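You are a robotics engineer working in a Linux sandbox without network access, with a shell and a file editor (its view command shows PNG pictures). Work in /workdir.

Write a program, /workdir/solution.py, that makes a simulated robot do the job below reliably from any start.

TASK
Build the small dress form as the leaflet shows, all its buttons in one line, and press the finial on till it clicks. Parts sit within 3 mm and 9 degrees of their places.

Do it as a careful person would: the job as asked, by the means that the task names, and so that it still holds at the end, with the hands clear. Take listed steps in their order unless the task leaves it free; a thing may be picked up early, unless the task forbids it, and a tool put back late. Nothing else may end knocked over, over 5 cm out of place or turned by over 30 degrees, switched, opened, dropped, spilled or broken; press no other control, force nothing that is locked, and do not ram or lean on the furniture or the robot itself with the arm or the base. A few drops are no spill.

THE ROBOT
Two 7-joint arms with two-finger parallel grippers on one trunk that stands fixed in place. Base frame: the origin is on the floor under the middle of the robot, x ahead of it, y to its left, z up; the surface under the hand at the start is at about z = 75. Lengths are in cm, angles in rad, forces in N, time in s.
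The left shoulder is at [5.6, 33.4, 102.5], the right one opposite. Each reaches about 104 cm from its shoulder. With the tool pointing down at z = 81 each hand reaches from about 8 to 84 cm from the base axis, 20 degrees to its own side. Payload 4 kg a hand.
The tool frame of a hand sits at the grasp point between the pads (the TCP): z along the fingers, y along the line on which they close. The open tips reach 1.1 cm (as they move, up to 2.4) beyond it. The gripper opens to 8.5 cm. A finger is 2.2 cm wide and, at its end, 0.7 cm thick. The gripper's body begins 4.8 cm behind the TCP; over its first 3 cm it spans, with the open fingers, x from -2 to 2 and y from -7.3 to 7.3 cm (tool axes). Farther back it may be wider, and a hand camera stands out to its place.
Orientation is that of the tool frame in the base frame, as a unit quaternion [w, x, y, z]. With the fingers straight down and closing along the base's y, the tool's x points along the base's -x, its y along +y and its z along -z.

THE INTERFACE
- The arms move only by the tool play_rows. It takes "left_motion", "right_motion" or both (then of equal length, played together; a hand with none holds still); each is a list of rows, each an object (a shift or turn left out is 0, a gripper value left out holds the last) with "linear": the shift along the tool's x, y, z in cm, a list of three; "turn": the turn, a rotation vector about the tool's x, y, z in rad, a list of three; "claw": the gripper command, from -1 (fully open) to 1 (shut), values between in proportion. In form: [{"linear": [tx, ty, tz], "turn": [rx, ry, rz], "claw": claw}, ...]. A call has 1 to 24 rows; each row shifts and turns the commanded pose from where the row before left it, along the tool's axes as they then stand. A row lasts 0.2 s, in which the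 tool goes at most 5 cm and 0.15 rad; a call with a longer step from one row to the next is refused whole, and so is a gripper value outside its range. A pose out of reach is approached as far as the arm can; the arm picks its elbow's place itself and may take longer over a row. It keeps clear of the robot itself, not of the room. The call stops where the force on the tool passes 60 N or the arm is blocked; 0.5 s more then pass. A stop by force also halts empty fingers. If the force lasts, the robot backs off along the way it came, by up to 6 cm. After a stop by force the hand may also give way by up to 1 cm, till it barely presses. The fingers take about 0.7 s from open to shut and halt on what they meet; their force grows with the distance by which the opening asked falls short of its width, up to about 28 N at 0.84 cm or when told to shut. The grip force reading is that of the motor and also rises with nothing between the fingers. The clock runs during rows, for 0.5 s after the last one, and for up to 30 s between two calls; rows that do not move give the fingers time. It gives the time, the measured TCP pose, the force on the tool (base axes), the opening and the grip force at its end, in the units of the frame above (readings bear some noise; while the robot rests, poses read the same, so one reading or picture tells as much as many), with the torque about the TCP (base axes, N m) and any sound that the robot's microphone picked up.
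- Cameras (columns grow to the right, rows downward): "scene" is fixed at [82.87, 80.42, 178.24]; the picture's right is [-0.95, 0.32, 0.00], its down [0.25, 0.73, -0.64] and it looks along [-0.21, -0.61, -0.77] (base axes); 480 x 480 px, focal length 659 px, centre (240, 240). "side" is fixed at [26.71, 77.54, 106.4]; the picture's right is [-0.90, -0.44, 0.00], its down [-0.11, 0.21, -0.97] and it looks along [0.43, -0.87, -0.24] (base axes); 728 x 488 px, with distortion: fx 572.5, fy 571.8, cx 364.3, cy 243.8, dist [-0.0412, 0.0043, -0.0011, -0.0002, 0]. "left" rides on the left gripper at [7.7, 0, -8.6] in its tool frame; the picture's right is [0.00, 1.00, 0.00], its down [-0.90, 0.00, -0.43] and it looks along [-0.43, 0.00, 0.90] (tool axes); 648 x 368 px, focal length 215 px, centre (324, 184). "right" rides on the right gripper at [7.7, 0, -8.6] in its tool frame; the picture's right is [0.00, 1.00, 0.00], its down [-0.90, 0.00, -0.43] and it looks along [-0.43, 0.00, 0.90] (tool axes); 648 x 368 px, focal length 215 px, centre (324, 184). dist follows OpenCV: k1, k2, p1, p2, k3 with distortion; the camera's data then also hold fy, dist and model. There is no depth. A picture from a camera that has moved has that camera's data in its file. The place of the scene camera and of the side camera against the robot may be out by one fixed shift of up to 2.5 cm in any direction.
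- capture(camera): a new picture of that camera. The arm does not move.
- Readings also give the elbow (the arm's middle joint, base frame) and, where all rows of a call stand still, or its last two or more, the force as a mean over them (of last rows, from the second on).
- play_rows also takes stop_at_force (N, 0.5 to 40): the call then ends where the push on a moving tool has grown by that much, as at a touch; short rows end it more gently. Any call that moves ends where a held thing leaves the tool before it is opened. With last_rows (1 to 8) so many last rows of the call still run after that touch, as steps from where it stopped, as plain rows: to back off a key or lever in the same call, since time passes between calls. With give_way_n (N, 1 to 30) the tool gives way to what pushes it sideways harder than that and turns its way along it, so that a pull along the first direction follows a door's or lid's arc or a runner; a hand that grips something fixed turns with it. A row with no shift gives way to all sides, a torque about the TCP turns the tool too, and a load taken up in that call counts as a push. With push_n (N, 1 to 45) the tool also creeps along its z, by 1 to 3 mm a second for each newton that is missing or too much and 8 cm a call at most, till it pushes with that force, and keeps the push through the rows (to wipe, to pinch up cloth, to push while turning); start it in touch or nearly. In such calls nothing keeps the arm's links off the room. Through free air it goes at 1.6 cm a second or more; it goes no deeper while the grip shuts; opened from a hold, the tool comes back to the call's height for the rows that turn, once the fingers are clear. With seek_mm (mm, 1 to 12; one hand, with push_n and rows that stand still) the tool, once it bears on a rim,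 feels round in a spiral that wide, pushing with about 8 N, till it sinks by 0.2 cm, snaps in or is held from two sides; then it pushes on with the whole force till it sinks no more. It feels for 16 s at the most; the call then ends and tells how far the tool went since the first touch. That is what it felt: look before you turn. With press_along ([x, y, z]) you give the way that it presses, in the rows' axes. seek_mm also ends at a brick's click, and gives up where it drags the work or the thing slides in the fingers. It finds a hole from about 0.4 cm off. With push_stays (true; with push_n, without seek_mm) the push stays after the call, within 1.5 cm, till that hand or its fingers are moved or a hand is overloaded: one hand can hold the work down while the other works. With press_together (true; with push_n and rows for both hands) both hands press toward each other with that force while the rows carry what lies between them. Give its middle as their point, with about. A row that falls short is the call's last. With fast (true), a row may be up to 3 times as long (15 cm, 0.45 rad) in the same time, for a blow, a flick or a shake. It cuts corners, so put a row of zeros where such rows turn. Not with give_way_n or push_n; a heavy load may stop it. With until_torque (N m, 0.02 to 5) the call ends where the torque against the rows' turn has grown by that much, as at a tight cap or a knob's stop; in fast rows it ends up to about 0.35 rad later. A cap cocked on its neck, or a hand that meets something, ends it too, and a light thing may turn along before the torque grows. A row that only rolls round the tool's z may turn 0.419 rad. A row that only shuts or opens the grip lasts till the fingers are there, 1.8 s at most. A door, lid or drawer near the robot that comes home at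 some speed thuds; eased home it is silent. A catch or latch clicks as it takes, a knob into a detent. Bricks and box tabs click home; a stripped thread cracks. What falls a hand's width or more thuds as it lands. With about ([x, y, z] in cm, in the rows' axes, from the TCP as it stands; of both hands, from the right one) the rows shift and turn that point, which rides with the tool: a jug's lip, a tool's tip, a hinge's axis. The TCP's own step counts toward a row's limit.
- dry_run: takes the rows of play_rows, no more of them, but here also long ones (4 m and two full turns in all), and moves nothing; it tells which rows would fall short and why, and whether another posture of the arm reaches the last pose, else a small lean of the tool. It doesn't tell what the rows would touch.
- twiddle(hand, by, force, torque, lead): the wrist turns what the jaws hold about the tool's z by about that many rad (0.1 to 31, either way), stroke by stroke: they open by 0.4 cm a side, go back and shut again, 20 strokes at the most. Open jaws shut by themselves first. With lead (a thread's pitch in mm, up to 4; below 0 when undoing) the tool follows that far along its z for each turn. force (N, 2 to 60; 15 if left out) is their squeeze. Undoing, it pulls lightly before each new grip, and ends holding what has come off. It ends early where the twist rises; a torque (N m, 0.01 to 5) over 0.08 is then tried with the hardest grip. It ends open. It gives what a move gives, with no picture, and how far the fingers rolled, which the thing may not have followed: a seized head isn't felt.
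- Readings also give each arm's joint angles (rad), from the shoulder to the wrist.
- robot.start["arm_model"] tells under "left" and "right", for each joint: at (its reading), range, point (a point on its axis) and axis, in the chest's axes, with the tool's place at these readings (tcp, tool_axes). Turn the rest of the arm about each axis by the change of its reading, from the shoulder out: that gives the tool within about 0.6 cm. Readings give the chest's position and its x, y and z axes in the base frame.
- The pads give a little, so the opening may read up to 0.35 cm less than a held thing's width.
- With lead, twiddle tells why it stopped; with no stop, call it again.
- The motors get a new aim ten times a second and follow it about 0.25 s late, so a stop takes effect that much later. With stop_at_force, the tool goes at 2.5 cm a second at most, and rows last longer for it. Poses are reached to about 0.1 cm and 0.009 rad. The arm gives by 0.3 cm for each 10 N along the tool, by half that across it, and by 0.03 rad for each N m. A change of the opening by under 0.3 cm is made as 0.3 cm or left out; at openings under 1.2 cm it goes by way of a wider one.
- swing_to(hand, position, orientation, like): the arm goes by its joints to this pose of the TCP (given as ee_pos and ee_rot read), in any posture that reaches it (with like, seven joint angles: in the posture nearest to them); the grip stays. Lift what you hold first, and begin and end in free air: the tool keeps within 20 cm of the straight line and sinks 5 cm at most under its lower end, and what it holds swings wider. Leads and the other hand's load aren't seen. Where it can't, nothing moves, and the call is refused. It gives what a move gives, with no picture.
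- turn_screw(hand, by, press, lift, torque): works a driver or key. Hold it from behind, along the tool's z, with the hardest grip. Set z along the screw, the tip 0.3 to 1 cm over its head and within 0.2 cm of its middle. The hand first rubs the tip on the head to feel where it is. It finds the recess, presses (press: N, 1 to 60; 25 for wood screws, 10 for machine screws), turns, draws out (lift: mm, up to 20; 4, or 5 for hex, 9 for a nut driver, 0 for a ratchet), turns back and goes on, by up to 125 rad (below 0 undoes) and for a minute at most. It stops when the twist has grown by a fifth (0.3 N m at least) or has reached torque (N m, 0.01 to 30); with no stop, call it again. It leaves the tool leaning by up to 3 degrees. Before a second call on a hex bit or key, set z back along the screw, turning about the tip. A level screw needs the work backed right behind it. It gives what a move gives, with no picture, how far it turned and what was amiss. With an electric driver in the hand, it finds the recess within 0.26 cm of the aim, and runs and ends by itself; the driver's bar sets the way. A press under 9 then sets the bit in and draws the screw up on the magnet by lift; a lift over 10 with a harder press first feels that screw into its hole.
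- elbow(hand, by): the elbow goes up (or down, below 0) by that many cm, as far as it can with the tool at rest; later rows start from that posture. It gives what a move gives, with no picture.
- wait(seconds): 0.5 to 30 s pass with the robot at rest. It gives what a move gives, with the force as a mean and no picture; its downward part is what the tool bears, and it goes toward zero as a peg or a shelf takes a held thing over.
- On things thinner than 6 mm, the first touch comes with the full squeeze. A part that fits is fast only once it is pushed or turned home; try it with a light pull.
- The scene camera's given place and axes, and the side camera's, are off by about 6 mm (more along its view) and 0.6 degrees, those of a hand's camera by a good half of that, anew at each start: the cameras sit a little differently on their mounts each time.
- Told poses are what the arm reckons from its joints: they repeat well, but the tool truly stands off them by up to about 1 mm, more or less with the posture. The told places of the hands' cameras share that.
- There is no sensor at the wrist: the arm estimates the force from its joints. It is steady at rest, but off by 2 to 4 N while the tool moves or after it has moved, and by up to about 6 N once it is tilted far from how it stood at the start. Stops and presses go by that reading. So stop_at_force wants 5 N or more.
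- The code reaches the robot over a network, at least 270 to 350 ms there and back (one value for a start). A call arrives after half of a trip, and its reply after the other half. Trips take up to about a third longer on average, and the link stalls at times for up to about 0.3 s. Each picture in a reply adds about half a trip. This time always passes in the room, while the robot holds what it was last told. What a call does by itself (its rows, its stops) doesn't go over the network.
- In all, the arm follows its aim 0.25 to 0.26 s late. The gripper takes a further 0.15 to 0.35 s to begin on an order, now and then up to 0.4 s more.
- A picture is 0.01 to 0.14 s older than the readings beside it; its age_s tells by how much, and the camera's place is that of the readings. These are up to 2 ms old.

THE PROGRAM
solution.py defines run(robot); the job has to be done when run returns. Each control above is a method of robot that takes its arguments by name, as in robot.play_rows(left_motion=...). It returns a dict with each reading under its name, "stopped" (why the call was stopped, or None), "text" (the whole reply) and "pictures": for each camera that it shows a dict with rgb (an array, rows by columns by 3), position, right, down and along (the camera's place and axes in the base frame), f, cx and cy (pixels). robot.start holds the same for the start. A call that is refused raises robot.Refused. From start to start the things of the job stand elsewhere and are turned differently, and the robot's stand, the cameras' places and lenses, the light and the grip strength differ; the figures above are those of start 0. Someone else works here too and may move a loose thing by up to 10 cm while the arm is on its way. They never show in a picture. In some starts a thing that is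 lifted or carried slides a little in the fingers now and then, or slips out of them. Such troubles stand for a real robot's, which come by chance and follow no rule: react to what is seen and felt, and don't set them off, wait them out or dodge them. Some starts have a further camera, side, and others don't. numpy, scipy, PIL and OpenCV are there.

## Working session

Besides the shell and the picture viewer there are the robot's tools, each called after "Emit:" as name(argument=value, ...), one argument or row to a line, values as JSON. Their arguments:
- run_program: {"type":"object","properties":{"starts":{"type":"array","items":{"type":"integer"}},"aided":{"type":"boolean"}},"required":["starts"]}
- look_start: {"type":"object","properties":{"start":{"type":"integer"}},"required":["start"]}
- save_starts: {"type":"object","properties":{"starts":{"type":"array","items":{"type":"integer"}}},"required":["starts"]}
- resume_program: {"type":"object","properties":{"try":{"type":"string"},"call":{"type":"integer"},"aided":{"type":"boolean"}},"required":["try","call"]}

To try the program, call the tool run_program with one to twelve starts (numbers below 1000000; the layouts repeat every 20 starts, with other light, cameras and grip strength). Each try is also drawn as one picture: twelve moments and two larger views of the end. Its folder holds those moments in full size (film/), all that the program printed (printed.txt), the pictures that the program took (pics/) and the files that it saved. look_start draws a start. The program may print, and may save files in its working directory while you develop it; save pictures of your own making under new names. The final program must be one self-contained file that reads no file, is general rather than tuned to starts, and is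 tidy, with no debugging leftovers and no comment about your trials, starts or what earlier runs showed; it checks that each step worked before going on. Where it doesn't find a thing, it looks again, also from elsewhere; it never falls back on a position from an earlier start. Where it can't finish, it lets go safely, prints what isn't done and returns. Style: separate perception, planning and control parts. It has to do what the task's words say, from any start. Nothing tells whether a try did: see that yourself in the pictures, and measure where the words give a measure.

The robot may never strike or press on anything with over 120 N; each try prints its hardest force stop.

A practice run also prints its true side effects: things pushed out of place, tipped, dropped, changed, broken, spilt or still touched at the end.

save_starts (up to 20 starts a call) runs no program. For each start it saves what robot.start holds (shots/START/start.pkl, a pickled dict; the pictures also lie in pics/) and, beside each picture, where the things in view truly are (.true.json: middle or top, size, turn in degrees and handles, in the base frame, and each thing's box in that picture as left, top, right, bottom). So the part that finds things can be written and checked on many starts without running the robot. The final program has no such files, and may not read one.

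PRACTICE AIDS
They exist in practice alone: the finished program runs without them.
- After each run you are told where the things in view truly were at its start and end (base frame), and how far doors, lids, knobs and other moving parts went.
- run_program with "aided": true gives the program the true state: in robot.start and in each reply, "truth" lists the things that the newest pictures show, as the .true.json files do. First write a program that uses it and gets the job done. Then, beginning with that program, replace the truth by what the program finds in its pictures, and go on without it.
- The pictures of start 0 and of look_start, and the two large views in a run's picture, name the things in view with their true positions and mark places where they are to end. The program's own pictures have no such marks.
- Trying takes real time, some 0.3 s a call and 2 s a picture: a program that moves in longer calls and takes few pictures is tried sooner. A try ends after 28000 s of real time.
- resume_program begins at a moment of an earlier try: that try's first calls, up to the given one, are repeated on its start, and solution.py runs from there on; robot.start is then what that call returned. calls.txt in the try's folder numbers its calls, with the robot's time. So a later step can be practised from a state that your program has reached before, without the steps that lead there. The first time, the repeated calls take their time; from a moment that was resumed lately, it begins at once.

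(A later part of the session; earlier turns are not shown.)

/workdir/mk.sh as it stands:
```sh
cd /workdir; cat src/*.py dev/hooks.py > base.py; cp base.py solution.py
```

```bash
cd /workdir && cat src/50_arm.py dev/hooks.py res.py sum.sh
```

```text
# ======================================================================================
# Control: moving one arm, and noticing when a move does not go as planned.
# ======================================================================================

class Setback(Exception):
    """A step did not work out; it may on another try."""


class Link:
    """The robot with its newest readings, and whether the last sound of a push fit was that of going home."""

    def __init__(self, robot):
        self.robot = robot
        self.readings = dict(robot.start)
        self.clicked = False

    def call(self, control, **arguments):
        try:
            reply = getattr(self.robot, control)(**arguments)
        except self.robot.Refused as refusal:
            raise Setback(f"{control} was refused: {refusal}") from refusal
        self.readings.update(reply)
        for sound in re.findall("snap|click|pop", reply.get("heard") or ""):
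            self.clicked = sound != "pop"
        extra={k:v for k,v in reply.items() if not k.startswith(('left','right','chest','stopped')) and k not in('t','text','pictures','truth','taken')}  #DBG
        if extra or reply.get('stopped'): note('    !', reply.get('t'), extra, (reply['stopped'] or '')[:150].replace('the force on the tool changed by as much as was asked; the commanded pose now lies on the row','touch')[:110])  #DBG
        return reply


class Arm:
    """One arm with its gripper and camera."""

    def __init__(self, link, side):
        self.link, self.side = link, side
        self.chain = Chain(link.readings, side)
        self.mount = None
        self.trail = []

    def read(self, name):
        return np.array(self.link.readings[f"{self.side}_{name}"])

    @property
    def pose(self):
        w, x, y, z = self.read("ee_rot")
        return make_pose(self.read("ee_pos"), Rotation.from_quat([x, y, z, w]).as_matrix())

    @property
    def opening(self):
        return float(self.read("finger_gap"))

    def _play(self, rows, **options):
        return self.link.call("play_rows", **{f"{self.side}_motion": rows}, **options)

    def _glide(self, goal, shares, **options):
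        """One call that takes the tool these shares of the straight way to the goal."""
        start = self.pose
        spin = rotation_vector(start[:3, :3].T @ goal[:3, :3])
        poses = [make_pose(start[:3, 3] + share * (goal - start)[:3, 3], start[:3, :3] @ rotation(share * spin))
                 for share in (0.0, *shares)]
        steps = [np.linalg.inv(before) @ after for before, after in zip(poses, poses[1:])]
        return self._play([{"linear": step[:3, 3].tolist(), "turn": rotation_vector(step[:3, :3]).tolist()}
                           for step in steps], **options)

    def move(self, *waypoints, pace=4.5):
        """Go through free air, easing into and out of each stretch."""
        for goal in interpolate(self.pose, waypoints, 13 * pace, 1.8):
            self.trail.append(self.pose)
            distance, angle = gap_between(self.pose, goal)
            count = int(np.ceil(np.pi / 2 * max(distance / pace, angle / 0.14))) + 1
            shares = (1 - np.cos(np.pi * np.arange(1, count + 1) / count)) / 2
            stopped = self._glide(goal, [*shares, 1.0])["stopped"]
            distance, angle = gap_between(self.pose, goal)
            if distance > .45 or angle > .02: note('    short', self.side, round(distance,2), round(angle,3), self.read('joint angles'))  #DBG
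            if stopped or distance > 1.0 or angle > 0.06:
                raise Setback(f"the {self.side} arm fell short: {stopped or 'out of reach'}")

    def feel(self, goal, step=0.5, force=7.0):
        """Go slowly toward the goal, and stop at a touch. True if something was touched."""
        self.trail.append(self.pose)
        for stop in interpolate(self.pose, [goal], 22 * step, 1.0):
            distance, angle = gap_between(self.pose, stop)
            count = min(int(max(distance / step, angle / 0.05)) + 1, 23)
            if self._glide(stop, [*np.arange(1, count + 1) / count, 1.0], stop_at_force=force)["stopped"]:
                return True
        return False

    def push_down(self, force):
        """Bear down for a few seconds with this force on what the tool touches."""
        self._play([{"linear": [0.0, 0.0, 0.0]}] * 15, push_n=force, press_along=(-UP @ self.pose[:3, :3]).tolist())

    def ease_off(self):
        """Rise far enough to take up what the arm has given under a push."""
        self._glide(shifted(self.pose, 6.0 * UP), [*np.linspace(0.1, 1.0, 10), 1.0])

    def retrace(self, length=0):
        """Go back the way the hand came, until its trail has this length (below 0: by that many moves)."""
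        for _ in self.trail[length:]:
            *earlier, last = self.trail
            with suppress(Setback):
                self.move(last, pace=3.0)
            self.trail = earlier

    def _swing_to(self, joints):
        pose = self.chain.forward(joints)[2]
        x, y, z, w = Rotation.from_matrix(pose[:3, :3]).as_quat().tolist()
        with suppress(Setback):
            self.link.call("swing_to", hand=self.side, position=pose[:3, 3].tolist(), orientation=[w, x, y, z],
                           like=joints.tolist())

    def swing(self, joints):
        """Change to another posture at home: in one go if the arm will, else in stages."""
        self.trail = []
        for stages, tolerance in ((1, 0.1), (3, 0.3), (6, 0.3)):
            start = self.read("joint angles")
            if np.abs(start - joints).max() > tolerance:
                if stages > 1: note('    swing off', self.side, start, joints)  #DBG
                for stage in np.linspace(start, joints, stages + 1)[1:]:
                    self._swing_to(stage)
        if gap_between(self.pose, self.chain.forward(joints)[2])[0] > 5:
            raise Setback(f"the {self.side} arm did not reach its posture")

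    def set_fingers(self, opening):
        self._play([{"claw": float(np.clip(1 - 2 * opening / WIDEST, -1, 1))}])

    def holds(self, grip):
        return grip.width - 0.78 * grip.part.squeeze < self.opening < grip.opening - 0.4

    def settle(self):
        self.link.call("wait", seconds=0.5)

    def look(self):
        self.settle()
        picture = self.link.call("capture", camera=self.side)["pictures"][self.side]
        return View(picture, self.pose, self.opening, np.eye(4) if self.mount is None else self.mount)


import pickle, time
DEBUG={}; TRUE={}; COUNT=[0]
np.set_printoptions(precision=2,suppress=True,linewidth=200)
def note(*a):
    with open('log.txt','a') as f: print(*a,file=f)
def P(p): return '[%.2f %.2f %.2f y%.1f t%.1f]'%(*p[:3,3],np.degrees(yaw_of(p)),np.degrees(tilt_of(p)))
def D(p): return '<%.2f %.2f %.2f | %.1f %.1f %.1f>'%(*p[:3,3],*np.degrees(rotation_vector(p[:3,:3])))
def TR(n):
    t=TRUE.get({'shoulder slice':'cream shoulder slice','finial':'top finial','foot':'dress form foot'}.get(n,n))
    return '' if t is None else 'T%s y%s t%s'%(t['centre'],t.get('yaw'),t.get('tilt'))
def vdump(v): return ({'rgb':cv2.imencode('.png',v.rgb)[1],'right':v.told[:3,0],'down':v.told[:3,1],'along':v.told[:3,2],'position':v.told[:3,3],'f':v.focal,'cx':v.centre[0]+.5,'cy':v.centre[1]+.5},v.tool,v.opening,v.mount)
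def vload(d): return View({**d[0],'rgb':cv2.imdecode(d[0]['rgb'],1)},*d[1:])
def dump(job,kind,views=(),**kw):
    sc=job.scene; COUNT[0]+=1
    extra=dict(clutter=None if sc.clutter is None else sc.clutter.astype(np.float16),table=sc.table,colour=sc.colour) if kind in('survey','noplan','state') else {}
    pickle.dump(dict(kw,views=[vdump(v) for v in views],stand=sc.stand,lying={key(p):q for p,q in sc.lying.items()},dropped=[p.name for p in sc.dropped],built=len(sc.built),calls=job.robot.calls,mounts={s:a.mount for s,a in job.arms.items()},truth=dict(TRUE),joints={s:a.read('joint angles') for s,a in job.arms.items()},**extra),open('d%03d_%s.pkl'%(COUNT[0],kind),'wb'))
STATE={}
class Spy:
    def __init__(s,r):
        s.r=r; s.calls=STATE.get('calls',0); s.start={**STATE.get('start',{}),**r.start}; s.see(r.start); pickle.dump({k:v for k,v in s.start.items() if k!='pictures'},open('start.pkl','wb'))
    def see(s,o):
        for t in o.get('truth') or []: TRUE[t['name']]=t
    def __getattr__(s,k):
        a=getattr(s.r,k)
        if k=='Refused': return a
        def f(**kw): s.calls+=1; o=a(**kw); s.see(o); return o
        return f
def key(p): return p.name+('/side' if p.on_side else '/head' if p.is_really else '')
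BY={key(q):q for p in PARTS for q in [p]+p.fallen}
def scene_from(d): return Scene(d['stand'],d['clutter'].astype(float),d['table'],d['colour'],{BY[n]:q for n,q in d['lying'].items()},PARTS[:d['built']],{BY[n] for n in d.get('dropped',[])})
def restore(job):
    job.scene=scene_from(STATE)
    for k,a in job.arms.items(): a.mount=STATE['mounts'][k]
    return job
"""res.py RUN DUMPNO [extra.py]: solution.py that resumes from that dump"""
import sys,glob,pickle,zlib,base64,os
os.system('sh /workdir/mk.sh')
d=glob.glob('/workdir/runs/%s*'%sys.argv[1])[0]
S=pickle.load(open(glob.glob(d+'/d%03d_*'%int(sys.argv[2]))[0],'rb')); 
if 'clutter' not in S:
    V=pickle.load(open(sorted(f for f in glob.glob(d+'/d*_s[ut][ra]*') if int(f.split('/d')[-1][:3])<=int(sys.argv[2]))[-1],'rb')); S.update({k:V[k] for k in('clutter','table','colour')})
    if 'mounts' not in S: S['mounts']={'right':V['views'][0][3],'left':V['views'][6][3]}
S['start']={'arm_model':pickle.load(open(d+'/start.pkl','rb'))['arm_model']}; S.pop('views'); print('call',S.get('calls'))
open('/workdir/solution.py','a').write('\nimport zlib,base64\nSTATE.update(pickle.loads(zlib.decompress(base64.b64decode(%r))))\n'%base64.b64encode(zlib.compress(pickle.dumps(S)))+(open(sys.argv[3]).read() if sys.argv[3:] else ''))
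for d in /workdir/runs/$1*; do echo "== ${d##*/}"; grep -E "SETBACK|RETRY|^  press|blocked|heard|short|swing off| nudge | tip |sureness|survey|^rod \[|  ! " $d/log.txt | grep -v "hand): touch" | cut -c1-${2:-170}; done
```

```bash
cd /workdir && cat src/30_camera.py src/32_fit.py
```

```text
# ======================================================================================
# Perception: cameras, finding the parts, and fitting their outlines.
# ======================================================================================

class View:
    """A picture from a hand's camera. `mount` corrects the camera's told place."""

    def __init__(self, picture, tool, opening, mount=np.eye(4)):
        self.rgb = np.ascontiguousarray(picture["rgb"])
        self.smooth = cv2.GaussianBlur(self.rgb.astype(np.float32), (0, 0), 0.6)
        axes = np.column_stack([picture["right"], picture["down"], picture["along"]])
        self.told = make_pose(picture["position"], Rotation.from_matrix(axes).as_matrix())
        self.focal = picture["f"]
        self.centre = np.array([picture["cx"], picture["cy"]]) - 0.5
        self.tool, self.opening, self.mount = tool, opening, mount

    @property
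    def pose(self):
        return self.told @ self.mount

    def project(self, points):
        pose = self.pose
        local = (points - pose[:3, 3]) @ pose[:3, :3]
        return self.centre + self.focal * local[..., :2] / np.maximum(local[..., 2:], 0.5)

    def rays(self, pixels):
        flat = (np.asarray(pixels, float) - self.centre) / self.focal
        return unit(np.concatenate([flat, np.ones_like(flat[..., :1])], -1) @ self.pose[:3, :3].T)

    def cover(self, solids, margin=2):
        """A mask of the pixels that these convex clouds of points cover."""
        mask = np.zeros(self.rgb.shape[:2], np.uint8)
        for solid in solids:
            hull = cv2.convexHull(np.round(self.project(solid)).astype(np.int32))
            cv2.fillConvexPoly(mask, hull, 1)
        return cv2.dilate(mask, np.ones((2 * margin + 1,) * 2, np.uint8)) > 0

    @cached_property
    def fingers(self):
        return self.cover([transform(self.tool, solid) for solid in finger_solids(self.opening)], 4)

    def sample(self, image, pixels):
        """The image's values at pixels that are given as a two-dimensional array of places."""
        return cv2.remap(image, pixels.astype(np.float32), None, cv2.INTER_LINEAR,
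                         borderMode=cv2.BORDER_REPLICATE)

    def shows(self, pixels, hidden):
        """Which of the pixels lie in the picture and outside the mask `hidden`."""
        column, row = np.moveaxis(np.round(pixels).astype(int), -1, 0)
        rows, columns = hidden.shape
        inside = (column > 1) & (column < columns - 2) & (row > 1) & (row < rows - 2)
        return inside & ~hidden[np.clip(row, 0, rows - 1), np.clip(column, 0, columns - 1)]

    def on_level(self, pixels, z):
        """Where the pixels' rays meet the level plane at height z."""
        rays, eye = self.rays(pixels), self.pose[:3, 3]
        return eye + rays * (z - eye[2]) / np.minimum(rays[..., 2:], -1e-3)


def match_features(views):
    """For each pair of views: the two views and the pixels at which they show the same features."""
    sift = cv2.SIFT_create(2500, contrastThreshold=0.015)
    features = []
    for view in views:
        grey = cv2.resize(cv2.cvtColor(view.rgb, cv2.COLOR_RGB2GRAY), None, fx=2, fy=2,
                          interpolation=cv2.INTER_CUBIC)
        points, descriptors = sift.detectAndCompute(grey, None)
        if len(points) > 2:
            features.append((view, (np.array([point.pt for point in points]) - 0.75) / 2, descriptors))
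    pairs = []
    for (first, here, these), (second, there, those) in itertools.combinations(features, 2):
        nearest = cv2.BFMatcher().knnMatch(these, those, k=2)
        good = np.array([(a.queryIdx, a.trainIdx) for a, b in nearest if a.distance < 0.75 * b.distance], int)
        if len(good):
            pairs.append((first, here[good[:, 0]], second, there[good[:, 1]]))
    return pairs


def ray_misses(first, here, second, there):
    """How far, in pixels, the two rays of each match pass by each other."""
    a, b = first.rays(here), second.rays(there)
    base = unit(second.pose[:3, 3] - first.pose[:3, 3])
    lever = np.hypot(*(np.linalg.norm(np.cross(base, ray), axis=1) for ray in (a, b)))
    return first.focal * (np.cross(a, b) @ base) / lever


def calibrate(views, pairs):
    """Find the camera's true place on its mount, and correct the views by it."""

    def misses(step):
        for view in views:
            view.mount = nudged(np.eye(4), step)
        return np.concatenate([ray_misses(*pair) for pair in pairs])

    step, spread = np.zeros(6), np.array([0.35, 0.35, 0.35, 0.006, 0.006, 0.006])
    for gate, scale in ((10.0, 2.0), (3.0, 0.6), (1.2, 0.3)):
        close = np.abs(misses(step)) < gate
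        step = least_squares(lambda s: np.r_[misses(s)[close], 0.3 * s / spread], step, loss="cauchy",
                             f_scale=scale, x_scale=spread).x
    misses(step)
    return views[0].mount


def triangulate(pairs):
    """The places of the matched features."""
    points = []
    for first, here, second, there in pairs:
        a, b = first.rays(here), second.rays(there)
        normal = np.cross(a, b)
        sine = np.linalg.norm(normal, axis=1)
        depth = np.sum(np.cross(second.pose[:3, 3] - first.pose[:3, 3], b) * normal, 1) / np.maximum(sine, 0.01) ** 2
        sound = (np.abs(ray_misses(first, here, second, there)) < 1.0) & (sine > 0.15) & (depth > 8)
        points.append((first.pose[:3, 3] + depth[:, None] * a)[sound])
    return np.vstack(points)


def silhouette(view, pose, rings):
    """The segments, as pairs of points, that bound the picture of a convex stack of rings."""
    points = np.vstack(rings)
    hull = cv2.convexHull(view.project(transform(pose, points)).astype(np.float32), returnPoints=False).ravel()
    return np.stack([points[hull], points[np.roll(hull, -1)]], 1)


def loop(ring):
    return np.stack([ring, np.roll(ring, -1, 0)], 1)


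def edge_points(view, pose, segments, hidden, spacing=2.0):
    """Points spread along the segments' pictures, with their pixels and the normals there."""
    ends = view.project(transform(pose, segments))
    run = ends[:, 1] - ends[:, 0]
    lengths = np.maximum(np.linalg.norm(run, axis=1), 1e-6)
    total = np.cumsum(lengths)
    marks = np.arange(spacing / 2, total[-1], max(spacing, total[-1] / 400))
    index = np.searchsorted(total, marks)
    share = 1 - (total[index] - marks) / lengths[index]
    points = segments[index, 0] + share[:, None] * (segments[index, 1] - segments[index, 0])
    pixels = view.project(transform(pose, points))
    normals = (run / lengths[:, None])[index] @ [[0, -1], [1, 0]]
    off_corner = (lengths[index] < 8) | (np.minimum(share, 1 - share) * lengths[index] > 1.5)
    keep = view.shows(pixels, hidden) & off_corner
    return points[keep], pixels[keep], normals[keep]


def search_edges(view, pixels, normals, reach):
    """How far along each normal the picture has an edge, and that edge's contrast."""
    offsets = np.arange(-reach - 1.0, reach + 1.01, 0.5)
    lines = pixels[:, None] + offsets[:, None] * normals[:, None]
    along = (normals @ [[0, 1], [-1, 0]])[:, None]
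    profile = sum(view.sample(view.smooth, lines + side * along) for side in (-1, 0, 1)) / 3
    slope = np.linalg.norm(profile[:, 2:] - profile[:, :-2], axis=2)
    before, middle, after = slope[:, :-2], slope[:, 1:-1], slope[:, 2:]
    peaks = np.where((middle >= before) & (middle >= after), middle, 0.0)
    best = np.argmax(np.sqrt(peaks) * np.exp(-0.5 * (offsets[2:-2] / reach) ** 2), axis=1)
    before, middle, after, peaks = (array[np.arange(len(best)), best] for array in (before, middle, after, peaks))
    fraction = (after - before) / np.maximum(2 * (2 * middle - before - after), 1e-6)
    return offsets[2:-2][best] + 0.5 * np.clip(fraction, -0.5, 0.5), peaks


@dataclass
class Fit:
    pose: np.ndarray
    match: float
    count: int


def fit_outline(edges, pose, views, freedom, reaches=(6, 4, 2.5, 1.5, 1.5), hidden=None, carried=None):
    """Move a model until its edges lie on those in the views.

    `edges(view, pose)` gives the model's visible segments and `freedom` how far it is likely to be
    from `pose` along and about its own axes. `carried` tells how it has moved from view to view.
    """
    hidden = hidden or [view.fingers for view in views]
    carried = carried or [np.eye(4)] * len(views)
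    stiffness = 1 / np.maximum(freedom, 1e-6) ** 2
    moved, match, count = np.zeros(6), 0.0, 0
    for reach in reaches:
        rows = []
        for view, mask, motion in zip(views, hidden, carried):
            seen = motion @ pose
            points, pixels, normals = edge_points(view, seen, edges(view, seen), mask)
            if len(points):
                slopes = [np.sum((view.project(transform(nudged(seen, 1e-3 * step), points)) - pixels) * normals, 1)
                          for step in np.eye(6)]
                rows.append(np.column_stack([1e3 * np.transpose(slopes), *search_edges(view, pixels, normals, reach)]))
        if not rows:
            return Fit(pose, 0.0, 0)
        rows = np.vstack(rows)
        slopes, offsets, contrast = rows[:, :6], rows[:, 6], rows[:, 7]
        step = np.zeros(6)
        for scale in np.geomspace(reach / 1.5, reach / 5, 5):
            misses = offsets - slopes @ step
            weights = np.clip((contrast - 3) / 15, 0, 1) / (1 + (misses / scale) ** 2) ** 2
            weighted = slopes.T * weights
            step = np.linalg.solve(weighted @ slopes + np.diag(stiffness), weighted @ offsets - stiffness * moved)
        pose, moved = nudged(pose, step), moved + step
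        match, count = np.mean((np.abs(offsets - slopes @ step) < 0.7) & (contrast > 4)), len(rows)
    return Fit(pose, match, count)
```

```bash
cd /workdir && cat src/33_find.py; cat dev/sub.py dev/runs.py
```

```text
def part_edges(part, view, pose):
    """The edges of a part that show in a view. A mirror-like wall shows none of its own."""
    segments = []
    if not part.mirror:
        outline = silhouette(view, pose, part.rings)
        on_rim = np.all(outline[:, :, 2] == part.height, axis=1) & part.rim
        segments.append(outline[~on_rim])
    if part.rim:
        segments.append(loop(part.rings[-1]))
    if part.bored:
        segments.append(loop(oblong(part.height, *SLOT) if part.keyed else oval(part.height, BORE)))
    return np.vstack(segments)


def tone(rgb):
    """Two hues and a brightness, each in units of how much it varies with light and camera."""
    red, green, blue = np.moveaxis(np.log(np.asarray(rgb, np.float32) + 8), -1, 0)
    return np.stack([(red - green) / 0.12, (blue - green) / 0.16, (red + green + blue) / 0.9], -1)


def likeness(rgb, colour):
    return np.exp(-0.5 * np.sum((tone(rgb) - tone(colour)) ** 2, -1))


def colour_map(views, colour, level):
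    """How much each cell of the grid, taken to lie at this level, looks like the colour."""
    points = np.dstack([GRID, np.broadcast_to(level, GRID.shape[:2])]).astype(np.float32)
    total, weights = np.zeros(GRID.shape[:2]), np.full(GRID.shape[:2], 1e-9)
    for view in views:
        pixels = view.project(points)
        weight = view.shows(pixels, view.fingers) / np.sum((points - view.pose[:3, 3]) ** 2, -1) ** 2
        total += weight * likeness(view.sample(view.smooth, pixels), colour)
        weights += weight
    return total / weights


def disc(radius, hole=-1.0):
    """A round or ring-shaped kernel for the grid."""
    steps = CELL * np.arange(-round(radius / CELL), round(radius / CELL) + 1)
    distance = np.hypot(*np.meshgrid(steps, steps))
    return np.uint8((distance < radius + CELL / 2) & (distance > hole))


def blobs(part, views, allowed, count=6):
    """Poses at which a patch of the part's colour and size stands out, the clearest first."""
    level = colour_map(views, part.colour, TABLE + part.height * (1.0 if part.rim else 0.7))
    width = np.ptp(part.rings[-1 if part.rim else 0][:, 1]) / 2
    inner, outer = disc(width - 0.15, BORE if part.bored else -1.0), disc(part.radius + 1.5, part.radius + 0.5)
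    score = cv2.filter2D(level, -1, inner / inner.sum()) - 1.5 * cv2.filter2D(level, -1, outer / outer.sum())
    score = np.where(allowed, score, 0.0)
    for _ in range(count):
        peak = np.unravel_index(np.argmax(score), score.shape)
        if score[peak] < 0.03:
            return
        near = np.linalg.norm(GRID - GRID[peak], axis=2) < part.radius + 0.6
        score[near] = 0.0
        middle = np.average(GRID[near], 0, level[near] ** 2)
        spread = np.cov(GRID[near].T, aweights=level[near] ** 2)
        yield upright(*middle, TABLE, 0.5 * np.arctan2(2 * spread[0, 1], spread[0, 0] - spread[1, 1]))


def nearest_views(views, point, count=5):
    showing = [view for view in views if view.shows(view.project(point), view.fingers)]
    return sorted(showing, key=lambda view: np.linalg.norm(view.pose[:3, 3] - point))[:count]


def fit_lying(part, pose, views, reaches=(8, 5, 3, 2, 1.5)):
    """Fit a part that stands on the table."""
    freedom = np.array([1.0, 1.0, 0.03, 0.0, 0.0, 0.3 * part.oblong])
    return fit_outline(partial(part_edges, part), pose, views, freedom, reaches)


def resemblance(part, fit, views, mounted=False):
    """From 0 to 1: how well the outline, the colour and the hole bear out a fitted pose."""
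    face = oval(part.height, 0.2) if part.on_side else part.rings[-1]
    inner = oval(part.height, BORE if part.bored else 0.3)
    spots = transform(fit.pose, np.vstack([(face + inner) / 2, [0.0, 0.0, part.height]]))
    colour, hole = [], []
    for view in views:
        pixels = view.project(spots)
        shown = view.shows(pixels, view.fingers)
        if shown[-1] and shown.mean() > 0.5:
            samples = view.sample(view.smooth, pixels[None])[0][shown]
            colour.append(np.mean(likeness(samples[:-1], part.colour)))
            hole.append(np.clip(4 * (0.85 - samples[-1].sum() / np.median(samples[:-1].sum(1) + 1)), 0, 1))
    if not colour:
        return 0.0
    hole_fits = 1.0 if mounted or part is FOOT else np.mean(hole) if part.bored else 0.6 - np.mean(hole)
    return fit.match * np.mean(colour) ** 0.3 * (0.5 + 0.5 * hole_fits)


def find_near(part, expected, views):
    """The best fit of a part that should stand at about this pose, with its resemblance."""
    starts = [expected] + [shifted(expected, 0.5 * heading(yaw)) for yaw in np.arange(4) * np.pi / 2]
    fits = [fit_lying(part, start, views, (12, 8, 5, 3, 2, 1.5)) for start in starts]
    return max(((resemblance(part, fit, views), fit) for fit in fits), key=itemgetter(0))


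def button_votes(part, pose, views):
    """The views that show a button where this pose puts it, less those that show a bare wall there."""
    bottom, top = part.rings[:2]
    wall = (bottom + top)[[36, 34, 38]] / 2
    share = 0.75 / abs(wall[1, 0])
    wall = wall[0] + (wall - wall[0]) * [share, share ** 2, 0.0] - [0.0, 0.12, 0.0]
    normal = pose[:3, :3] @ unit(np.cross([1.0, 0.0, 0.0], top[36] - bottom[36]))
    brighter, least_facing = (-1, 0.2) if part.dark_button else (1, -0.1)
    votes = 0.0
    for view in views:
        sight = view.pose[:3, 3] - transform(pose, wall[0])
        across = np.linspace(-0.2, 0.2, 5)[:, None, None] * unit(np.cross(pose[:3, 0], sight))
        pixels = view.project(transform(pose, wall) + across)
        if unit(sight) @ normal > least_facing and np.linalg.norm(sight) < 55 and view.shows(pixels, view.fingers).all():
            shade = brighter * np.log(view.sample(view.smooth, pixels).min(-1) + 30)
            votes += np.clip(np.max(shade[:, 0] - shade[:, 1:].max(1)) / 0.16 - 1, -1, 1)
    return votes


def half_turned(part, pose):
    """The pose that gives nearly the same outline with the button on the other side."""
    return nudged(pose, [0.0, 2 * part.rings[-1][:, 1].mean(), 0.0, 0.0, 0.0, np.pi])


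def facing_of(part, pose, views):
    """The slice's pose with its button on the side where the views have it, and how sure that is."""
    near = nearest_views(views, pose[:3, 3])
    fits = [fit_lying(part, start, near, (3, 2, 1.5)) for start in (pose, half_turned(part, pose))]
    lopsided = abs(part.points[:, 1].mean()) > 0.01
    scores = [button_votes(part, fit.pose, views) + 15 * lopsided * resemblance(part, fit, near) for fit in fits]
    return fits[np.argmax(scores)].pose, np.ptp(scores)


def sightings(part, views, allowed):
    """Places on the table where the part may be, as (resemblance, pose)."""
    for blob in blobs(part, views, allowed):
        near = nearest_views(views, blob[:3, 3] + UP)
        if len(near) >= (3 if part.on_side else 1):
            yaws = np.arange(12) * np.pi / 6 if part.on_side else [yaw_of(blob)]
            fits = [fit_lying(part, upright(*blob[:3, 3], yaw), near) for yaw in yaws]
            if part.keyed and fits[0].match > 0.35:
                fits.append(fit_lying(part, half_turned(part, fits[0].pose), near, (3, 2, 1.5)))
            yield max(((resemblance(part, fit, near), fit.pose) for fit in fits), key=itemgetter(0))


def footprint(part, pose, margin=0.0):
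    """A mask of the cells under a part."""
    mask = np.zeros(GRID.shape[:2], np.uint8)
    row, column = cells(transform(pose, part.points))
    cv2.fillConvexPoly(mask, cv2.convexHull(np.column_stack([column, row]).astype(np.int32)), 1)
    return cv2.dilate(mask, disc(margin)) > 0


def find_parts(parts, views):
    """The poses of those parts that the views show. The clearest sightings take their places first."""
    found, allowed = {}, np.ones(GRID.shape[:2], bool)

    def wanted(part):
        return all(part.upright is not other.upright for other in found)

    for least in (0.55, 0.45, 0.35):
        options = [(score, part, pose) for part in filter(wanted, parts)
                   for score, pose in sightings(part, views, allowed)]
        for score, part, pose in sorted(options, key=itemgetter(0), reverse=True):
            if any(p.is_really is part.upright for p in parts) and score>.35 and wanted(part): note('    option', part.name, part.is_really is not None, part.on_side, round(score,2), P(pose), TR(part.name))  #DBG
            if score > least and wanted(part) and allowed[cells(pose[:3, 3])]:
                found[part] = pose
                allowed = allowed & ~footprint(part, pose, 0.6)
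    return found


def stand_edges(built, view, pose):
    """The edges of the foot, of the bare length of the rod and of the uppermost part on it."""
    stack = (seat_of(built[-1]) + built[-1].height if built else seat_of(PARTS[0])) - TIP
    base = np.array([0.0, 0.0, TABLE - TIP])
    segments = [silhouette(view, pose, [ring + base for ring in FOOT.rings]),
                silhouette(view, pose, [oval(-1.15, PIN), oval(-0.15, PIN)])]
    if stack < -2.0:
        shoulder = oblong(-1.65, *ROD)
        rod = silhouette(view, pose, [oblong(stack, *ROD), shoulder, oblong(-1.15, 0.25, 0.25)])
        segments.append(rod[(rod[:, 0, 2] != rod[:, 1, 2]) | (rod[:, 0, 2] == shoulder[0, 2])])
        eye = (view.pose[:3, 3] - pose[:3, 3]) @ pose[:3, :3]
        segments.append(loop(shoulder)[unit(loop(shoulder).mean(1) * [1, 1, 0]) @ unit(eye) > 0.15])
        if np.abs(unit(eye[:2])).min() > 0.3:
            segments.append([[[*np.sign(eye[:2]) * ROD, z] for z in (stack, -1.65)]])
    return np.vstack(segments)


def fit_stand(built, pose, views, reaches=(4, 2.5, 1.5, 1.5), turn=0.1, hidden=None):
    freedom = np.array([0.5, 0.5, 0.03, 0.002, 0.002, turn])
    return fit_outline(partial(stand_edges, built), pose, views, freedom, reaches, hidden)


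def fit_rod(built, position, views):
    """The stand's pose from close views of its tip. The rod's wide side is known up to half a turn."""
    fits = [fit_stand(built, upright(*position[:2], TIP, yaw), views, (5, 3, 2, 1.5, 1.5))
            for yaw in np.linspace(0, np.pi, 12, endpoint=False)]
    note('rod fits', sorted([(round(float(f.match),2),round(np.degrees(yaw_of(f.pose))%180)) for f in fits])[::-1][:6])  #DBG
    return fit_stand(built, max(fits, key=lambda fit: fit.match).pose, views, (3,) * 10)


def fit_held(part, expected, yaw, views):
    """Fit a part, in the tool's frame, that is gripped at this yaw. It counts as shifted only on clear evidence."""
    twist = upright(0.0, 0.0, 0.0, 0.0 if part.keyed else yaw)
    start = expected @ twist

    def fit(step, freedom):
        return fit_outline(partial(part_edges, part), nudged(start, step), views, np.array(freedom),
                           (8, 5, 3, 2, 1.5, 1.5), carried=[view.tool for view in views])

    def merit(fit):
        return fit.match - 0.3 * gap_between(fit.pose, start)[1]

    firm = fit(np.zeros(6), [0.15, 0.08, 0.05, 0.01, 0.015, 0.02 * part.keyed])
    guesses = np.diag([0.7, 0.0, 0.0, 0.13, 0.3, 0.0])[[0, 3, 4]]
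    loose = max((fit(step, [0.4, 0.2, 0.25, 0.08, 0.1, 0.05 * part.keyed])
                 for step in (np.zeros(6), *guesses, *-guesses)), key=merit)
    DEBUG['held']=(round(float(firm.match),2),round(float(loose.match),2))  #DBG
    best = loose if merit(loose) > merit(firm) + 1.2 / np.sqrt(firm.count + 1) else firm
    return replace(best, pose=best.pose @ twist.T)


def is_mounted(part, place, views):
    """Whether the views show the part at its place on the rod."""
    freedom = np.array([0.2, 0.2, 0.1, 0.01, 0.01, 0.1 * part.keyed])
    fit = fit_outline(partial(part_edges, part), place, views, freedom, (5, 3, 2, 1.5))
    note('  mounted', D(np.linalg.inv(place) @ fit.pose), round(fit.match,2), round(resemblance(part, fit, views, True),2), TR(part.name), TR('foot'))  #DBG
    score = fit.match * resemblance(part, fit, views, mounted=True)
    seen = score > (0.1 if part is FINIAL else 0.23) or (part.mirror and fit.match > 0.7)
    return seen and gap_between(fit.pose, place)[0] < 0.5


def table_colour(views, places):
    """The table's colour among the places where the parts lie."""
    points = np.array([(a + b) / 2 for a, b in itertools.combinations(places, 2)])
    samples = []
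    for view in views:
        pixels = view.project(points)
        samples.append(view.sample(view.smooth, pixels[None])[0][view.shows(pixels, view.fingers)])
    return np.median(np.vstack(samples), axis=0)


def table_top(places):
    """A mask of the cells that are surely on the table: those well inside the ring of its things."""
    row, column = cells(np.array(places))
    mask = np.zeros(GRID.shape[:2], np.uint8)
    cv2.fillConvexPoly(mask, cv2.convexHull(np.column_stack([column, row]).astype(np.int32)), 1)
    return cv2.erode(mask, disc(1.0)) > 0


def flat_surfaces(points):
    """The level or steep planes, as (slope along x, slope along y, height), that many points lie on."""
    chance = np.random.default_rng(0)
    while len(points) >= 25:
        terms = np.column_stack([points[:, :2], np.ones(len(points))])
        trials = [np.linalg.lstsq(terms[three], points[three, 2], rcond=None)[0]
                  for three in chance.integers(len(points), size=(500, 3))]
        trials = [plane for plane in trials if 0.8 < np.hypot(*plane[:2]) < 4]
        trials += [np.array([0.0, 0.0, z]) for z in np.arange(TABLE, TABLE + 30, 0.2)]
        plane = max(trials, key=lambda plane: np.sum(np.abs(terms @ plane - points[:, 2]) < 0.4))
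        off = np.abs(terms @ plane - points[:, 2])
        if np.sum(off < 0.5) < 25:
            return
        yield plane, points[off < 0.5]
        points = points[off > 1.5 + np.hypot(*plane[:2])]


def find_clutter(views, points, table_colour):
    """A height map of the other things on the table: the leaning leaflet and the flat books."""
    heights = np.full(GRID.shape[:2], TABLE)
    surfaces = flat_surfaces(points[(points[:, 2] > TABLE + 3.5) & (points[:, 2] < TABLE + 30)])
    for plane, features in sorted(surfaces, key=lambda surface: -np.hypot(*surface[0][:2])):
        level = np.clip(GRID @ plane[:2] + plane[2], TABLE, TABLE + 30)
        seeds = np.zeros(GRID.shape[:2], np.uint8)
        seeds[cells(features)] = 1
        solid = ((colour_map(views, table_colour, level) < 0.15) & (level > TABLE)
                 & (ndimage.distance_transform_edt(1 - seeds) * CELL < 20)
                 & (cv2.dilate(np.uint8(heights > TABLE), disc(4)) == 0))
        solid = cv2.morphologyEx(cv2.morphologyEx(np.uint8(solid), cv2.MORPH_CLOSE, disc(0.6)), cv2.MORPH_OPEN, np.ones((25, 25)))
        labels, count = ndimage.label(ndimage.binary_fill_holes(solid))
        seeded = np.bincount(labels[cells(features)], minlength=count + 1) >= 4
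        heights = np.where(seeded[labels] & (labels > 0), level, heights)
    return heights


@dataclass
class Scene:
    """All that is known of the table."""

    stand: np.ndarray = None
    clutter: np.ndarray = None
    table: np.ndarray = None
    colour: np.ndarray = None
    lying: dict = field(default_factory=dict)
    built: list = field(default_factory=list)
    dropped: set = field(default_factory=set)

    @property
    def next_part(self):
        """The part to work on: the lowest one that is not on the rod, or else the finial."""
        return PARTS[min(len(self.built), len(PARTS) - 1)]

    def as_it_lies(self, part):
        """The part in the attitude in which it lies on the table, or None if it was not found there."""
        return next((other for other in self.lying if other.upright is part), None)

    def place_of(self, part):
        """Where the part belongs on the rod."""
        return at_height(self.stand, seat_of(part))


def read_table(scene, views, points):
    """Enter what the views show into the scene. True if nothing is missing or in doubt."""
    loose = [part for part in PARTS if part not in scene.built]
    fallen = [way for part in loose if part in scene.dropped for way in part.fallen]
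    found = find_parts(loose + fallen + [FOOT], views)
    sure = FOOT in found
    for part in [part for part in found if part.keyed and not part.is_really]:
        found[part], sureness = facing_of(part, found[part], views)
        sure = sure and sureness > 2.5
        if sureness < 3: note('  sureness', part.name, round(sureness,1))  #DBG
    if scene.table is None and len(found) > 5:
        places = [pose[:3, 3] for pose in found.values()]
        scene.table, scene.colour = table_top(places), table_colour(views, places)
    if scene.table is not None:
        scene.clutter = find_clutter(views, points, scene.colour)
        found = {part: pose for part, pose in found.items()
                 if not (part.on_side and scene.clutter[cells(pose[:3, 3])] > TABLE)}
    if FOOT in found:
        scene.stand = upright(*found.pop(FOOT)[:2, 3], TIP, 0.0 if scene.stand is None else yaw_of(scene.stand))
    scene.lying = found
    missing = [part for part in loose if not scene.as_it_lies(part)]
    scene.dropped.update(missing)
    return sure and not missing
def sub(p,a,b):
    p='/workdir/src/'+p+'.py'
    s=open(p).read(); assert s.count(a)==1,(p,a,s.count(a)); open(p,'w').write(s.replace(a,b))
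def between(p,a,b,new):
    p='/workdir/src/'+p+'.py'
    s=open(p).read(); i=s.index(a); j=s.index(b,i); open(p,'w').write(s[:i]+new+s[j:])
import sys; sys.path.insert(0,'/workdir')
from base import *; from mont import *
import glob,os
def dumps(run,kind=''):
    for f in sorted(glob.glob('/workdir/runs/%s*/d*%s.pkl'%(run,kind))):
        d=pickle.load(open(f,'rb')); d['views']=[vload(v) for v in d['views']]; d['file']=f[14:]; yield d
def draw(v,segs,pose,im=None,s=3,col=(0,0,255)):
    if im is None: im=up(gam(v.rgb[...,::-1]),s)
    for a,b in (v.project(transform(pose,segs))+.5)*s-.5: cv2.line(im,tuple(np.round(a*4).astype(int)),tuple(np.round(b*4).astype(int)),col,1,cv2.LINE_AA,2)
    return im
def crop(im,v,pt,r,s=3):
    c=((v.project(np.array(pt))+.5)*s).astype(int); im=cv2.copyMakeBorder(im,r,r,r,r,0); c=np.clip(c,0,[im.shape[1]-2*r,im.shape[0]-2*r]); return im[c[1]:c[1]+2*r,c[0]:c[0]+2*r]
```

```bash
cd /workdir && sh sum.sh 025 200
```

```text
== 025_start16
survey 208.2 missing [] fallen []
rod [60.46 3.81 99.53 y104.0 t0.0] 0.89 T[60.6, 3.8, 87.2] y-77.0 t0
    ! 352.2 {} stopped in row 5 (left hand): the held thing left the tool; the commanded pose is now the measured one
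SETBACK 369.7 the hip disc has slipped out
survey 476.9 missing [] fallen []
rod [60.48 3.79 99.54 y105.3 t0.0] 0.85 T[60.6, 3.8, 87.2] y-76.0 t0
    ! 1233.1 {} stopped in row 4 (right hand): the held thing left the tool; the commanded pose is now the measured one
    short right 0.46 0.007 [-0.1   1.26 -0.73  0.59  0.87  1.61  0.81]
SETBACK 1262.4 the teal slice has slipped out
survey 1358.1 missing [] fallen []
rod [60.50 3.77 99.54 y106.1 t0.0] 0.72 T[60.6, 3.7, 87.2] y-76.0 t0
    ! 1429.2 {} stopped in row 5 (right hand): the held thing left the tool; the commanded pose is now the measured one
SETBACK 1458.8 the teal slice has slipped out
survey 1557.1 missing [] fallen []
rod [60.49 3.76 99.52 y105.1 t0.0] 0.76 T[60.6, 3.7, 87.2] y-76.0 t0
    ! 1627.9 {} stopped in row 5 (right hand): the held thing left the tool; the commanded pose is now the measured one
SETBACK 1658.4 the teal slice has slipped out
survey 1756.5 missing [] fallen []
rod [60.47 3.74 99.51 y103.4 t0.0] 0.71 T[60.6, 3.7, 87.2] y-76.0 t0
    ! 1827.7 {} stopped in row 5 (right hand): the held thing left the tool; the commanded pose is now the measured one
SETBACK 1858.5 the teal slice has slipped out
survey 1956.1 missing [] fallen []
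rod [60.50 3.77 99.53 y106.1 t0.0] 0.72 T[60.6, 3.7, 87.2] y-76.0 t0
    ! 2026.0 {} stopped in row 1 (right hand): the held thing left the tool; the commanded pose is now the measured one
    short right 10.09 0.982 [-0.26  1.16 -0.74  0.83  0.69  1.34  0.98]
SETBACK 2038.4 the right arm fell short: stopped in row 1 (right hand): the held thing left the tool; the commanded pose is now the measured one
survey 2135.4 missing [] fallen []
rod [60.49 3.77 99.53 y105.7 t0.0] 0.73 T[60.6, 3.7, 87.2] y-76.0 t0
    ! 2214.7 {} stopped in row 17 (right hand): the held thing left the tool; the commanded pose is now the measured one
SETBACK 2235.0 the right arm fell short: stopped in row 17 (right hand): the held thing left the tool; the commanded pose is now the measured one
== 025_start17
  sureness shoulder slice 1.7
survey 206.3 missing [] fallen []
rod [73.06 6.87 99.54 y106.2 t0.2] 0.86 T[73.1, 7.0, 87.2] y-76.0 t0
577.9 call 250 d 21 yellow slice nudge right lean 0.0 yaw 3.14 to [65.80 -25.59 75.07 y5.1 t0.0]
  sureness shoulder slice 1.7
survey 819.1 missing [] fallen []
rod [73.05 6.89 99.55 y105.5 t0.2] 0.83 T[73.1, 7.0, 87.2] y-76.0 t0
    ! 893.0 {} stopped in row 6 (left hand): the held thing left the tool; the commanded pose is now the measured one
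SETBACK 912.1 the left arm fell short: stopped in row 6 (left hand): the held thing left the tool; the commanded pose is now the measured one
  sureness shoulder slice 2.0
survey 1119.2 missing [] fallen [('yellow slice', False)]
rod [73.06 6.88 99.54 y105.1 t0.2] 0.82 T[73.1, 7.0, 87.2] y-76.0 t0
1165.2 call 513 d 28 yellow slice tip right lean 1.03 yaw 0.0 to [66.70 -25.42 79.68 y-67.7 t114.6]
  sureness shoulder slice 2.0
survey 1422.3 missing [] fallen []
rod [73.05 6.87 99.54 y104.6 t0.2] 0.83 T[73.1, 7.0, 87.2] y-76.0 t0
  RETRY
    ! 2108.5 {} stopped in row 4 (left hand): the held thing left the tool; the commanded pose is now the measured one
SETBACK 2142.7 the teal slice has shifted in the fingers
  sureness shoulder slice 1.6
survey 2357.2 missing ['teal slice'] fallen []
rod [73.03 6.88 99.53 y104.8 t0.2] 0.72 T[73.1, 7.0, 87.2] y-75.0 t0
    ! 2599.1 {} stopped in row 5 (right hand): the held thing left the tool; the commanded pose is now the measured one
SETBACK 2619.8 the neck piece has slipped out
survey 2832.5 missing [] fallen []
rod [73.03 6.86 99.54 y105.0 t0.2] 0.7 T[73.1, 6.9, 87.2] y-75.0 t0
  press 15 [0.13 0.02 0.08] [ 1.   0.7 14.8] False
    ! 3083.0 {'heard': 'snap'} 
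  press 25 [ 0.09  0.01 -0.02] [-2.  -1.2 25.4] True
== 025_start18
  sureness shoulder slice 2.7
survey 94.3 missing [] fallen []
rod [65.15 -0.45 99.54 y71.0 t0.1] 0.88 T[65.3, -0.5, 87.2] y72.0 t0
    swing off right [-1.39  0.64 -1.8   1.54  0.77  0.71 -0.17] [-1.    1.12 -2.37  1.55  1.59  1.42 -0.53]
    swing off right [-1.22  0.9  -2.08  1.55  1.26  1.04 -0.46] [-1.    1.12 -2.37  1.55  1.59  1.42 -0.53]
SETBACK 1410.9 no way was found to the neck ring
survey 1544.1 missing [] fallen []
rod [65.17 -0.44 99.54 y72.5 t0.0] 0.65 T[65.3, -0.4, 87.2] y71.0 t0
SETBACK 1584.2 no way was found to the neck ring
survey 1715.4 missing [] fallen []
rod [65.18 -0.40 99.53 y62.0 t0.1] 0.65 T[65.3, -0.4, 87.2] y71.0 t0
SETBACK 1755.4 no way was found to the neck ring
survey 1874.3 missing [] fallen []
rod [65.19 -0.40 99.55 y70.4 t0.1] 0.65 T[65.3, -0.4, 87.2] y71.0 t0
    ! 2097.7 {'heard': 'snap'} 
  press 15 [ 0.01 -0.01  0.04] [ 0.4 -8.2 15.8] True
== 025_start19
survey 106.7 missing [] fallen []
rod [64.26 6.70 99.49 y98.2 t0.1] 0.86 T[64.3, 6.8, 87.2] y-83.0 t0
SETBACK 369.4 the rod is not where it should be
survey 466.0 missing [] fallen []
rod [64.25 6.71 99.48 y97.6 t0.1] 0.84 T[64.3, 6.8, 87.2] y-83.0 t0
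    ! 1147.9 {} stopped in row 5 (right hand): the held thing left the tool; the commanded pose is now the measured one
SETBACK 1170.4 the teal slice has slipped out
survey 1275.4 missing [] fallen []
rod [64.26 6.69 99.49 y97.5 t0.0] 0.74 T[64.3, 6.8, 87.2] y-83.0 t0
    ! 1336.7 {} stopped in row 5 (right hand): the held thing left the tool; the commanded pose is now the measured one
SETBACK 1359.4 the teal slice has slipped out
survey 1458.6 missing [] fallen []
rod [64.27 6.69 99.47 y97.2 t0.1] 0.71 T[64.3, 6.8, 87.2] y-83.0 t0
    ! 1520.7 {} stopped in row 5 (right hand): the held thing left the tool; the commanded pose is now the measured one
SETBACK 1543.4 the teal slice has slipped out
survey 1643.1 missing [] fallen []
rod [64.24 6.71 99.49 y97.3 t0.0] 0.72 T[64.3, 6.8, 87.2] y-83.0 t0
    ! 1705.1 {} stopped in row 5 (right hand): the held thing left the tool; the commanded pose is now the measured one
SETBACK 1727.8 the teal slice has slipped out
  sureness shoulder slice 2.6
survey 1827.5 missing [] fallen []
rod [64.26 6.70 99.49 y97.4 t0.0] 0.71 T[64.3, 6.8, 87.2] y-83.0 t0
    ! 1889.1 {} stopped in row 5 (right hand): the held thing left the tool; the commanded pose is now the measured one
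SETBACK 1913.2 the teal slice has slipped out
survey 2012.8 missing [] fallen []
rod [64.27 6.69 99.49 y97.5 t0.0] 0.73 T[64.3, 6.8, 87.2] y-83.0 t0
    ! 2074.2 {} stopped in row 4 (right hand): the held thing left the tool; the commanded pose is now the measured one
    short right 0.86 0.008 [-0.32  0.89 -0.88  1.68  0.81  0.98 -1.16]
SETBACK 2098.7 the teal slice has slipped out
== 025_start60
  sureness shoulder slice 2.0
survey 210.4 missing [] fallen []
rod [64.32 3.86 99.51 y87.6 t0.1] 0.85 T[64.3, 3.8, 87.2] y87.0 t0
    swing off right [-1.39  0.25 -1.26  1.54 -0.45  0.68  0.84] [-0.98  1.14 -2.39  1.55  1.53  1.41 -0.46]
    swing off right [-1.31  0.77 -1.94  1.54  0.93  0.83 -0.21] [-0.98  1.14 -2.39  1.55  1.53  1.41 -0.46]
    ! 1244.1 {} stopped in row 5 (right hand): the held thing left the tool; the commanded pose is now the measured one
SETBACK 1274.9 the red slice has slipped out
  sureness shoulder slice 1.5
survey 1491.9 missing [] fallen []
rod [64.35 3.86 99.53 y87.4 t0.1] 0.72 T[64.4, 3.8, 87.2] y87.0 t0
    swing off right [-1.44  0.32 -1.41  1.55 -0.36  0.69  0.82] [-1.    1.12 -2.37  1.55  1.43  1.34 -0.39]
    swing off right [-1.3   0.79 -1.97  1.54  0.85  0.84 -0.1 ] [-1.    1.12 -2.37  1.55  1.43  1.34 -0.39]
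    short right 0.46 0.01 [ 0.27  0.94 -1.19  1.59 -1.21 -1.49  1.25]
    ! 1957.6 {'heard': 'snap'} 
  press 15 [-0.    0.02  0.1 ] [-0.4 -2.3 14.2] True
```

```bash
cd /workdir && ls runs/025_start18 | tail -30; grep -n -A14 "^1[234][0-9][0-9].*neck piece" runs/025_start18/log.txt | cut -c1-200 | tail -40; sed -n '/SETBACK 1410/,$p' runs/025_start18/log.txt | cut -c1-200 | head -50
```

```text
d077_mounted.pkl
d078_noplan.pkl
d079_survey.pkl
d080_rod.pkl
d081_noplan.pkl
d082_survey.pkl
d083_rod.pkl
d084_noplan.pkl
d085_survey.pkl
d086_rod.pkl
d087_state.pkl
d088_spot.pkl
d089_spot.pkl
d090_state.pkl
d091_spot.pkl
d092_aim.pkl
d093_mounted.pkl
d094_state.pkl
d095_spot.pkl
d096_aim.pkl
d097_mounted.pkl
d098_state.pkl
d099_press.pkl
film
film.png
log.txt
pics
printed.txt
solution.py
start.pkl
153:1348.7 call 596 d 74 neck piece mount right lean 1.03 yaw 2.62 to [65.20 -0.40 96.00 y71.0 t0.0]
154-  spot neck piece moved [0.16 0.  ] score 0.86 0.95 [68.86 -20.31 75.01 y13.7 t0.0] T[68.9, -20.4, 75.7] y93.0 t0
155-  grip 2.62 2.49 35.7 [-0.5 -2.1  0.5]
156-  held <0.05 0.10 0.01 | -0.0 0.2 0.0> (0.92, 0.9) 170 [61.30 -3.65 100.48 y70.8 t0.3] T[61.4, -3.7, 101.2] y150.0 t0
157-  stand [65.26 -0.37 99.50 y71.0 t0.0] 0.86 111 T[65.3, -0.4, 87.2] y71.0 t0
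158-    at 0.63 96.63 [-0.2 -2.4 -0.7] 2.49
159-    at -0.04 95.96 [-0.3 -3.   3.7] 2.49
160-  mounted <-0.02 0.02 -0.01 | -0.0 -0.0 0.0> 0.79 0.76 T[65.3, -0.4, 96.6] y150.0 t0 T[65.3, -0.4, 87.2] y71.0 t0
161-SETBACK 1410.9 no way was found to the neck ring
162-survey 1544.1 missing [] fallen []
163-rod fits [(0.7, 73), (0.69, 17), (0.68, 166), (0.68, 135), (0.68, 88), (0.68, 47)]
164-rod [65.17 -0.44 99.54 y72.5 t0.0] 0.65 T[65.3, -0.4, 87.2] y71.0 t0
165-SETBACK 1584.2 no way was found to the neck ring
166-survey 1715.4 missing [] fallen []
167-rod fits [(0.69, 61), (0.68, 73), (0.68, 46), (0.67, 167), (0.67, 147), (0.67, 88)]
SETBACK 1410.9 no way was found to the neck ring
survey 1544.1 missing [] fallen []
rod fits [(0.7, 73), (0.69, 17), (0.68, 166), (0.68, 135), (0.68, 88), (0.68, 47)]
rod [65.17 -0.44 99.54 y72.5 t0.0] 0.65 T[65.3, -0.4, 87.2] y71.0 t0
SETBACK 1584.2 no way was found to the neck ring
survey 1715.4 missing [] fallen []
rod fits [(0.69, 61), (0.68, 73), (0.68, 46), (0.67, 167), (0.67, 147), (0.67, 88)]
rod [65.18 -0.40 99.53 y62.0 t0.1] 0.65 T[65.3, -0.4, 87.2] y71.0 t0
SETBACK 1755.4 no way was found to the neck ring
survey 1874.3 missing [] fallen []
rod fits [(0.69, 73), (0.69, 62), (0.67, 166), (0.67, 149), (0.67, 136), (0.67, 46)]
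rod [65.19 -0.40 99.55 y70.4 t0.1] 0.65 T[65.3, -0.4, 87.2] y71.0 t0
1913.7 call 838 d 87 neck ring shift right lean -0.25 yaw 4.97 to [68.50 -33.00 75.00 y-64.2 t0.0]
  spot neck ring moved [0.05 0.  ] score 0.54 1.0 [71.55 -43.80 75.01 y-6.9 t0.0] T[71.7, -43.7, 75.4] y95.0 t0
  grip 3.06 3.0 35.4 [ 0.2 -2.3  2.3]
  down [-0.02  0.02  0.  ] [-0.7 -2.9  4. ] 3.0
  spot neck ring moved [0.18 0.  ] score 0.79 0.89 [68.34 -32.92 75.00 y-64.2 t0.0] T[68.6, -32.9, 75.4] y38.0 t0
1959.0 call 857 d 90 neck ring mount right lean 1.03 yaw 3.14 to [65.19 -0.40 97.40 y70.4 t0.0]
  spot neck ring moved [0.11 0.  ] score 0.92 1.0 [68.43 -32.87 75.00 y70.4 t0.0] T[68.6, -32.9, 75.4] y38.0 t0
  grip 3.06 2.91 35.7 [ 0.9 -2.9 -0.9]
  held <0.03 0.11 -0.00 | -0.1 0.1 0.0> (0.86, 0.89) 150 [63.23 -5.49 100.46 y70.4 t0.2] T[63.4, -5.5, 100.9] y37.0 t0
  stand [65.20 -0.33 99.50 y70.4 t0.0] 0.79 107 T[65.3, -0.4, 87.2] y71.0 t0
    at -0.03 97.37 [ 1.5 -2.8  4.8] 2.91
  mounted <-0.01 -0.07 -0.01 | 0.0 0.0 0.0> 0.95 0.9 T[65.4, -0.4, 97.8] y38.0 t0 T[65.3, -0.4, 87.2] y71.0 t0
2019.8 call 885 d 94 finial mount right lean 1.03 yaw 3.14 to [65.20 -0.33 98.30 y70.4 t0.0]
  spot finial moved [0.09 0.  ] score 0.73 1.0 [57.44 -43.73 75.00 y70.4 t0.0] T[57.6, -43.8, 76.3] y-167.0 t0
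  grip 2.44 2.41 35.7 [-0.1 -3.   0.3]
  held <0.02 0.04 -0.00 | -0.0 0.0 -0.0> (0.7, 0.81) 66 [63.47 -5.02 100.51 y70.5 t0.1] T[63.5, -5.0, 101.8] y-167.0 t1
  stand [65.24 -0.36 99.50 y70.4 t0.0] 0.79 62 T[65.3, -0.4, 87.2] y71.0 t0
    ! 2059.6 {} stopped in row 11 (right hand): touch's line, as far along as 
    at 0.3 98.6 [ 1.1 -3.2  0.3] 2.41
    ! 2061.4 {} stopped in row 4 (right hand): touch's line, as far along as t
    at 0.31 98.61 [ 1.1 -2.8  0.7] 2.41
    ! 2063.2 {} stopped in row 4 (right hand): touch's line, as far along as t
    at 0.3 98.6 [ 1.  -2.8  0.9] 2.41
  mounted <0.12 0.03 0.03 | -0.0 0.0 -0.0> 0.93 0.87 T[65.3, -0.4, 99.9] y-168.0 t0 T[65.3, -0.4, 87.2] y71.0 t0
2073.5 call 914 d 98 finial press right lean 1.5707963267948966 yaw 3.14 to [65.24 -0.36 98.30 y70.4 t0.0]
  mounted <0.21 0.13 0.09 | -0.0 0.0 0.0> 0.6 0.47 T[65.3, -0.4, 99.9] y-168.0 t0 T[65.3, -0.4, 87.2] y71.0 t0
    ! 2093.8 {} stopped in row 12 (right hand): touch's line, as far along as 
  touch [-0.01 -0.05  0.2 ] [ 3.  -3.7  0.2] 0.0
    ! 2097.7 {'heard': 'snap'} 
  press 15 [ 0.01 -0.01  0.04] [ 0.4 -8.2 15.8] True
```

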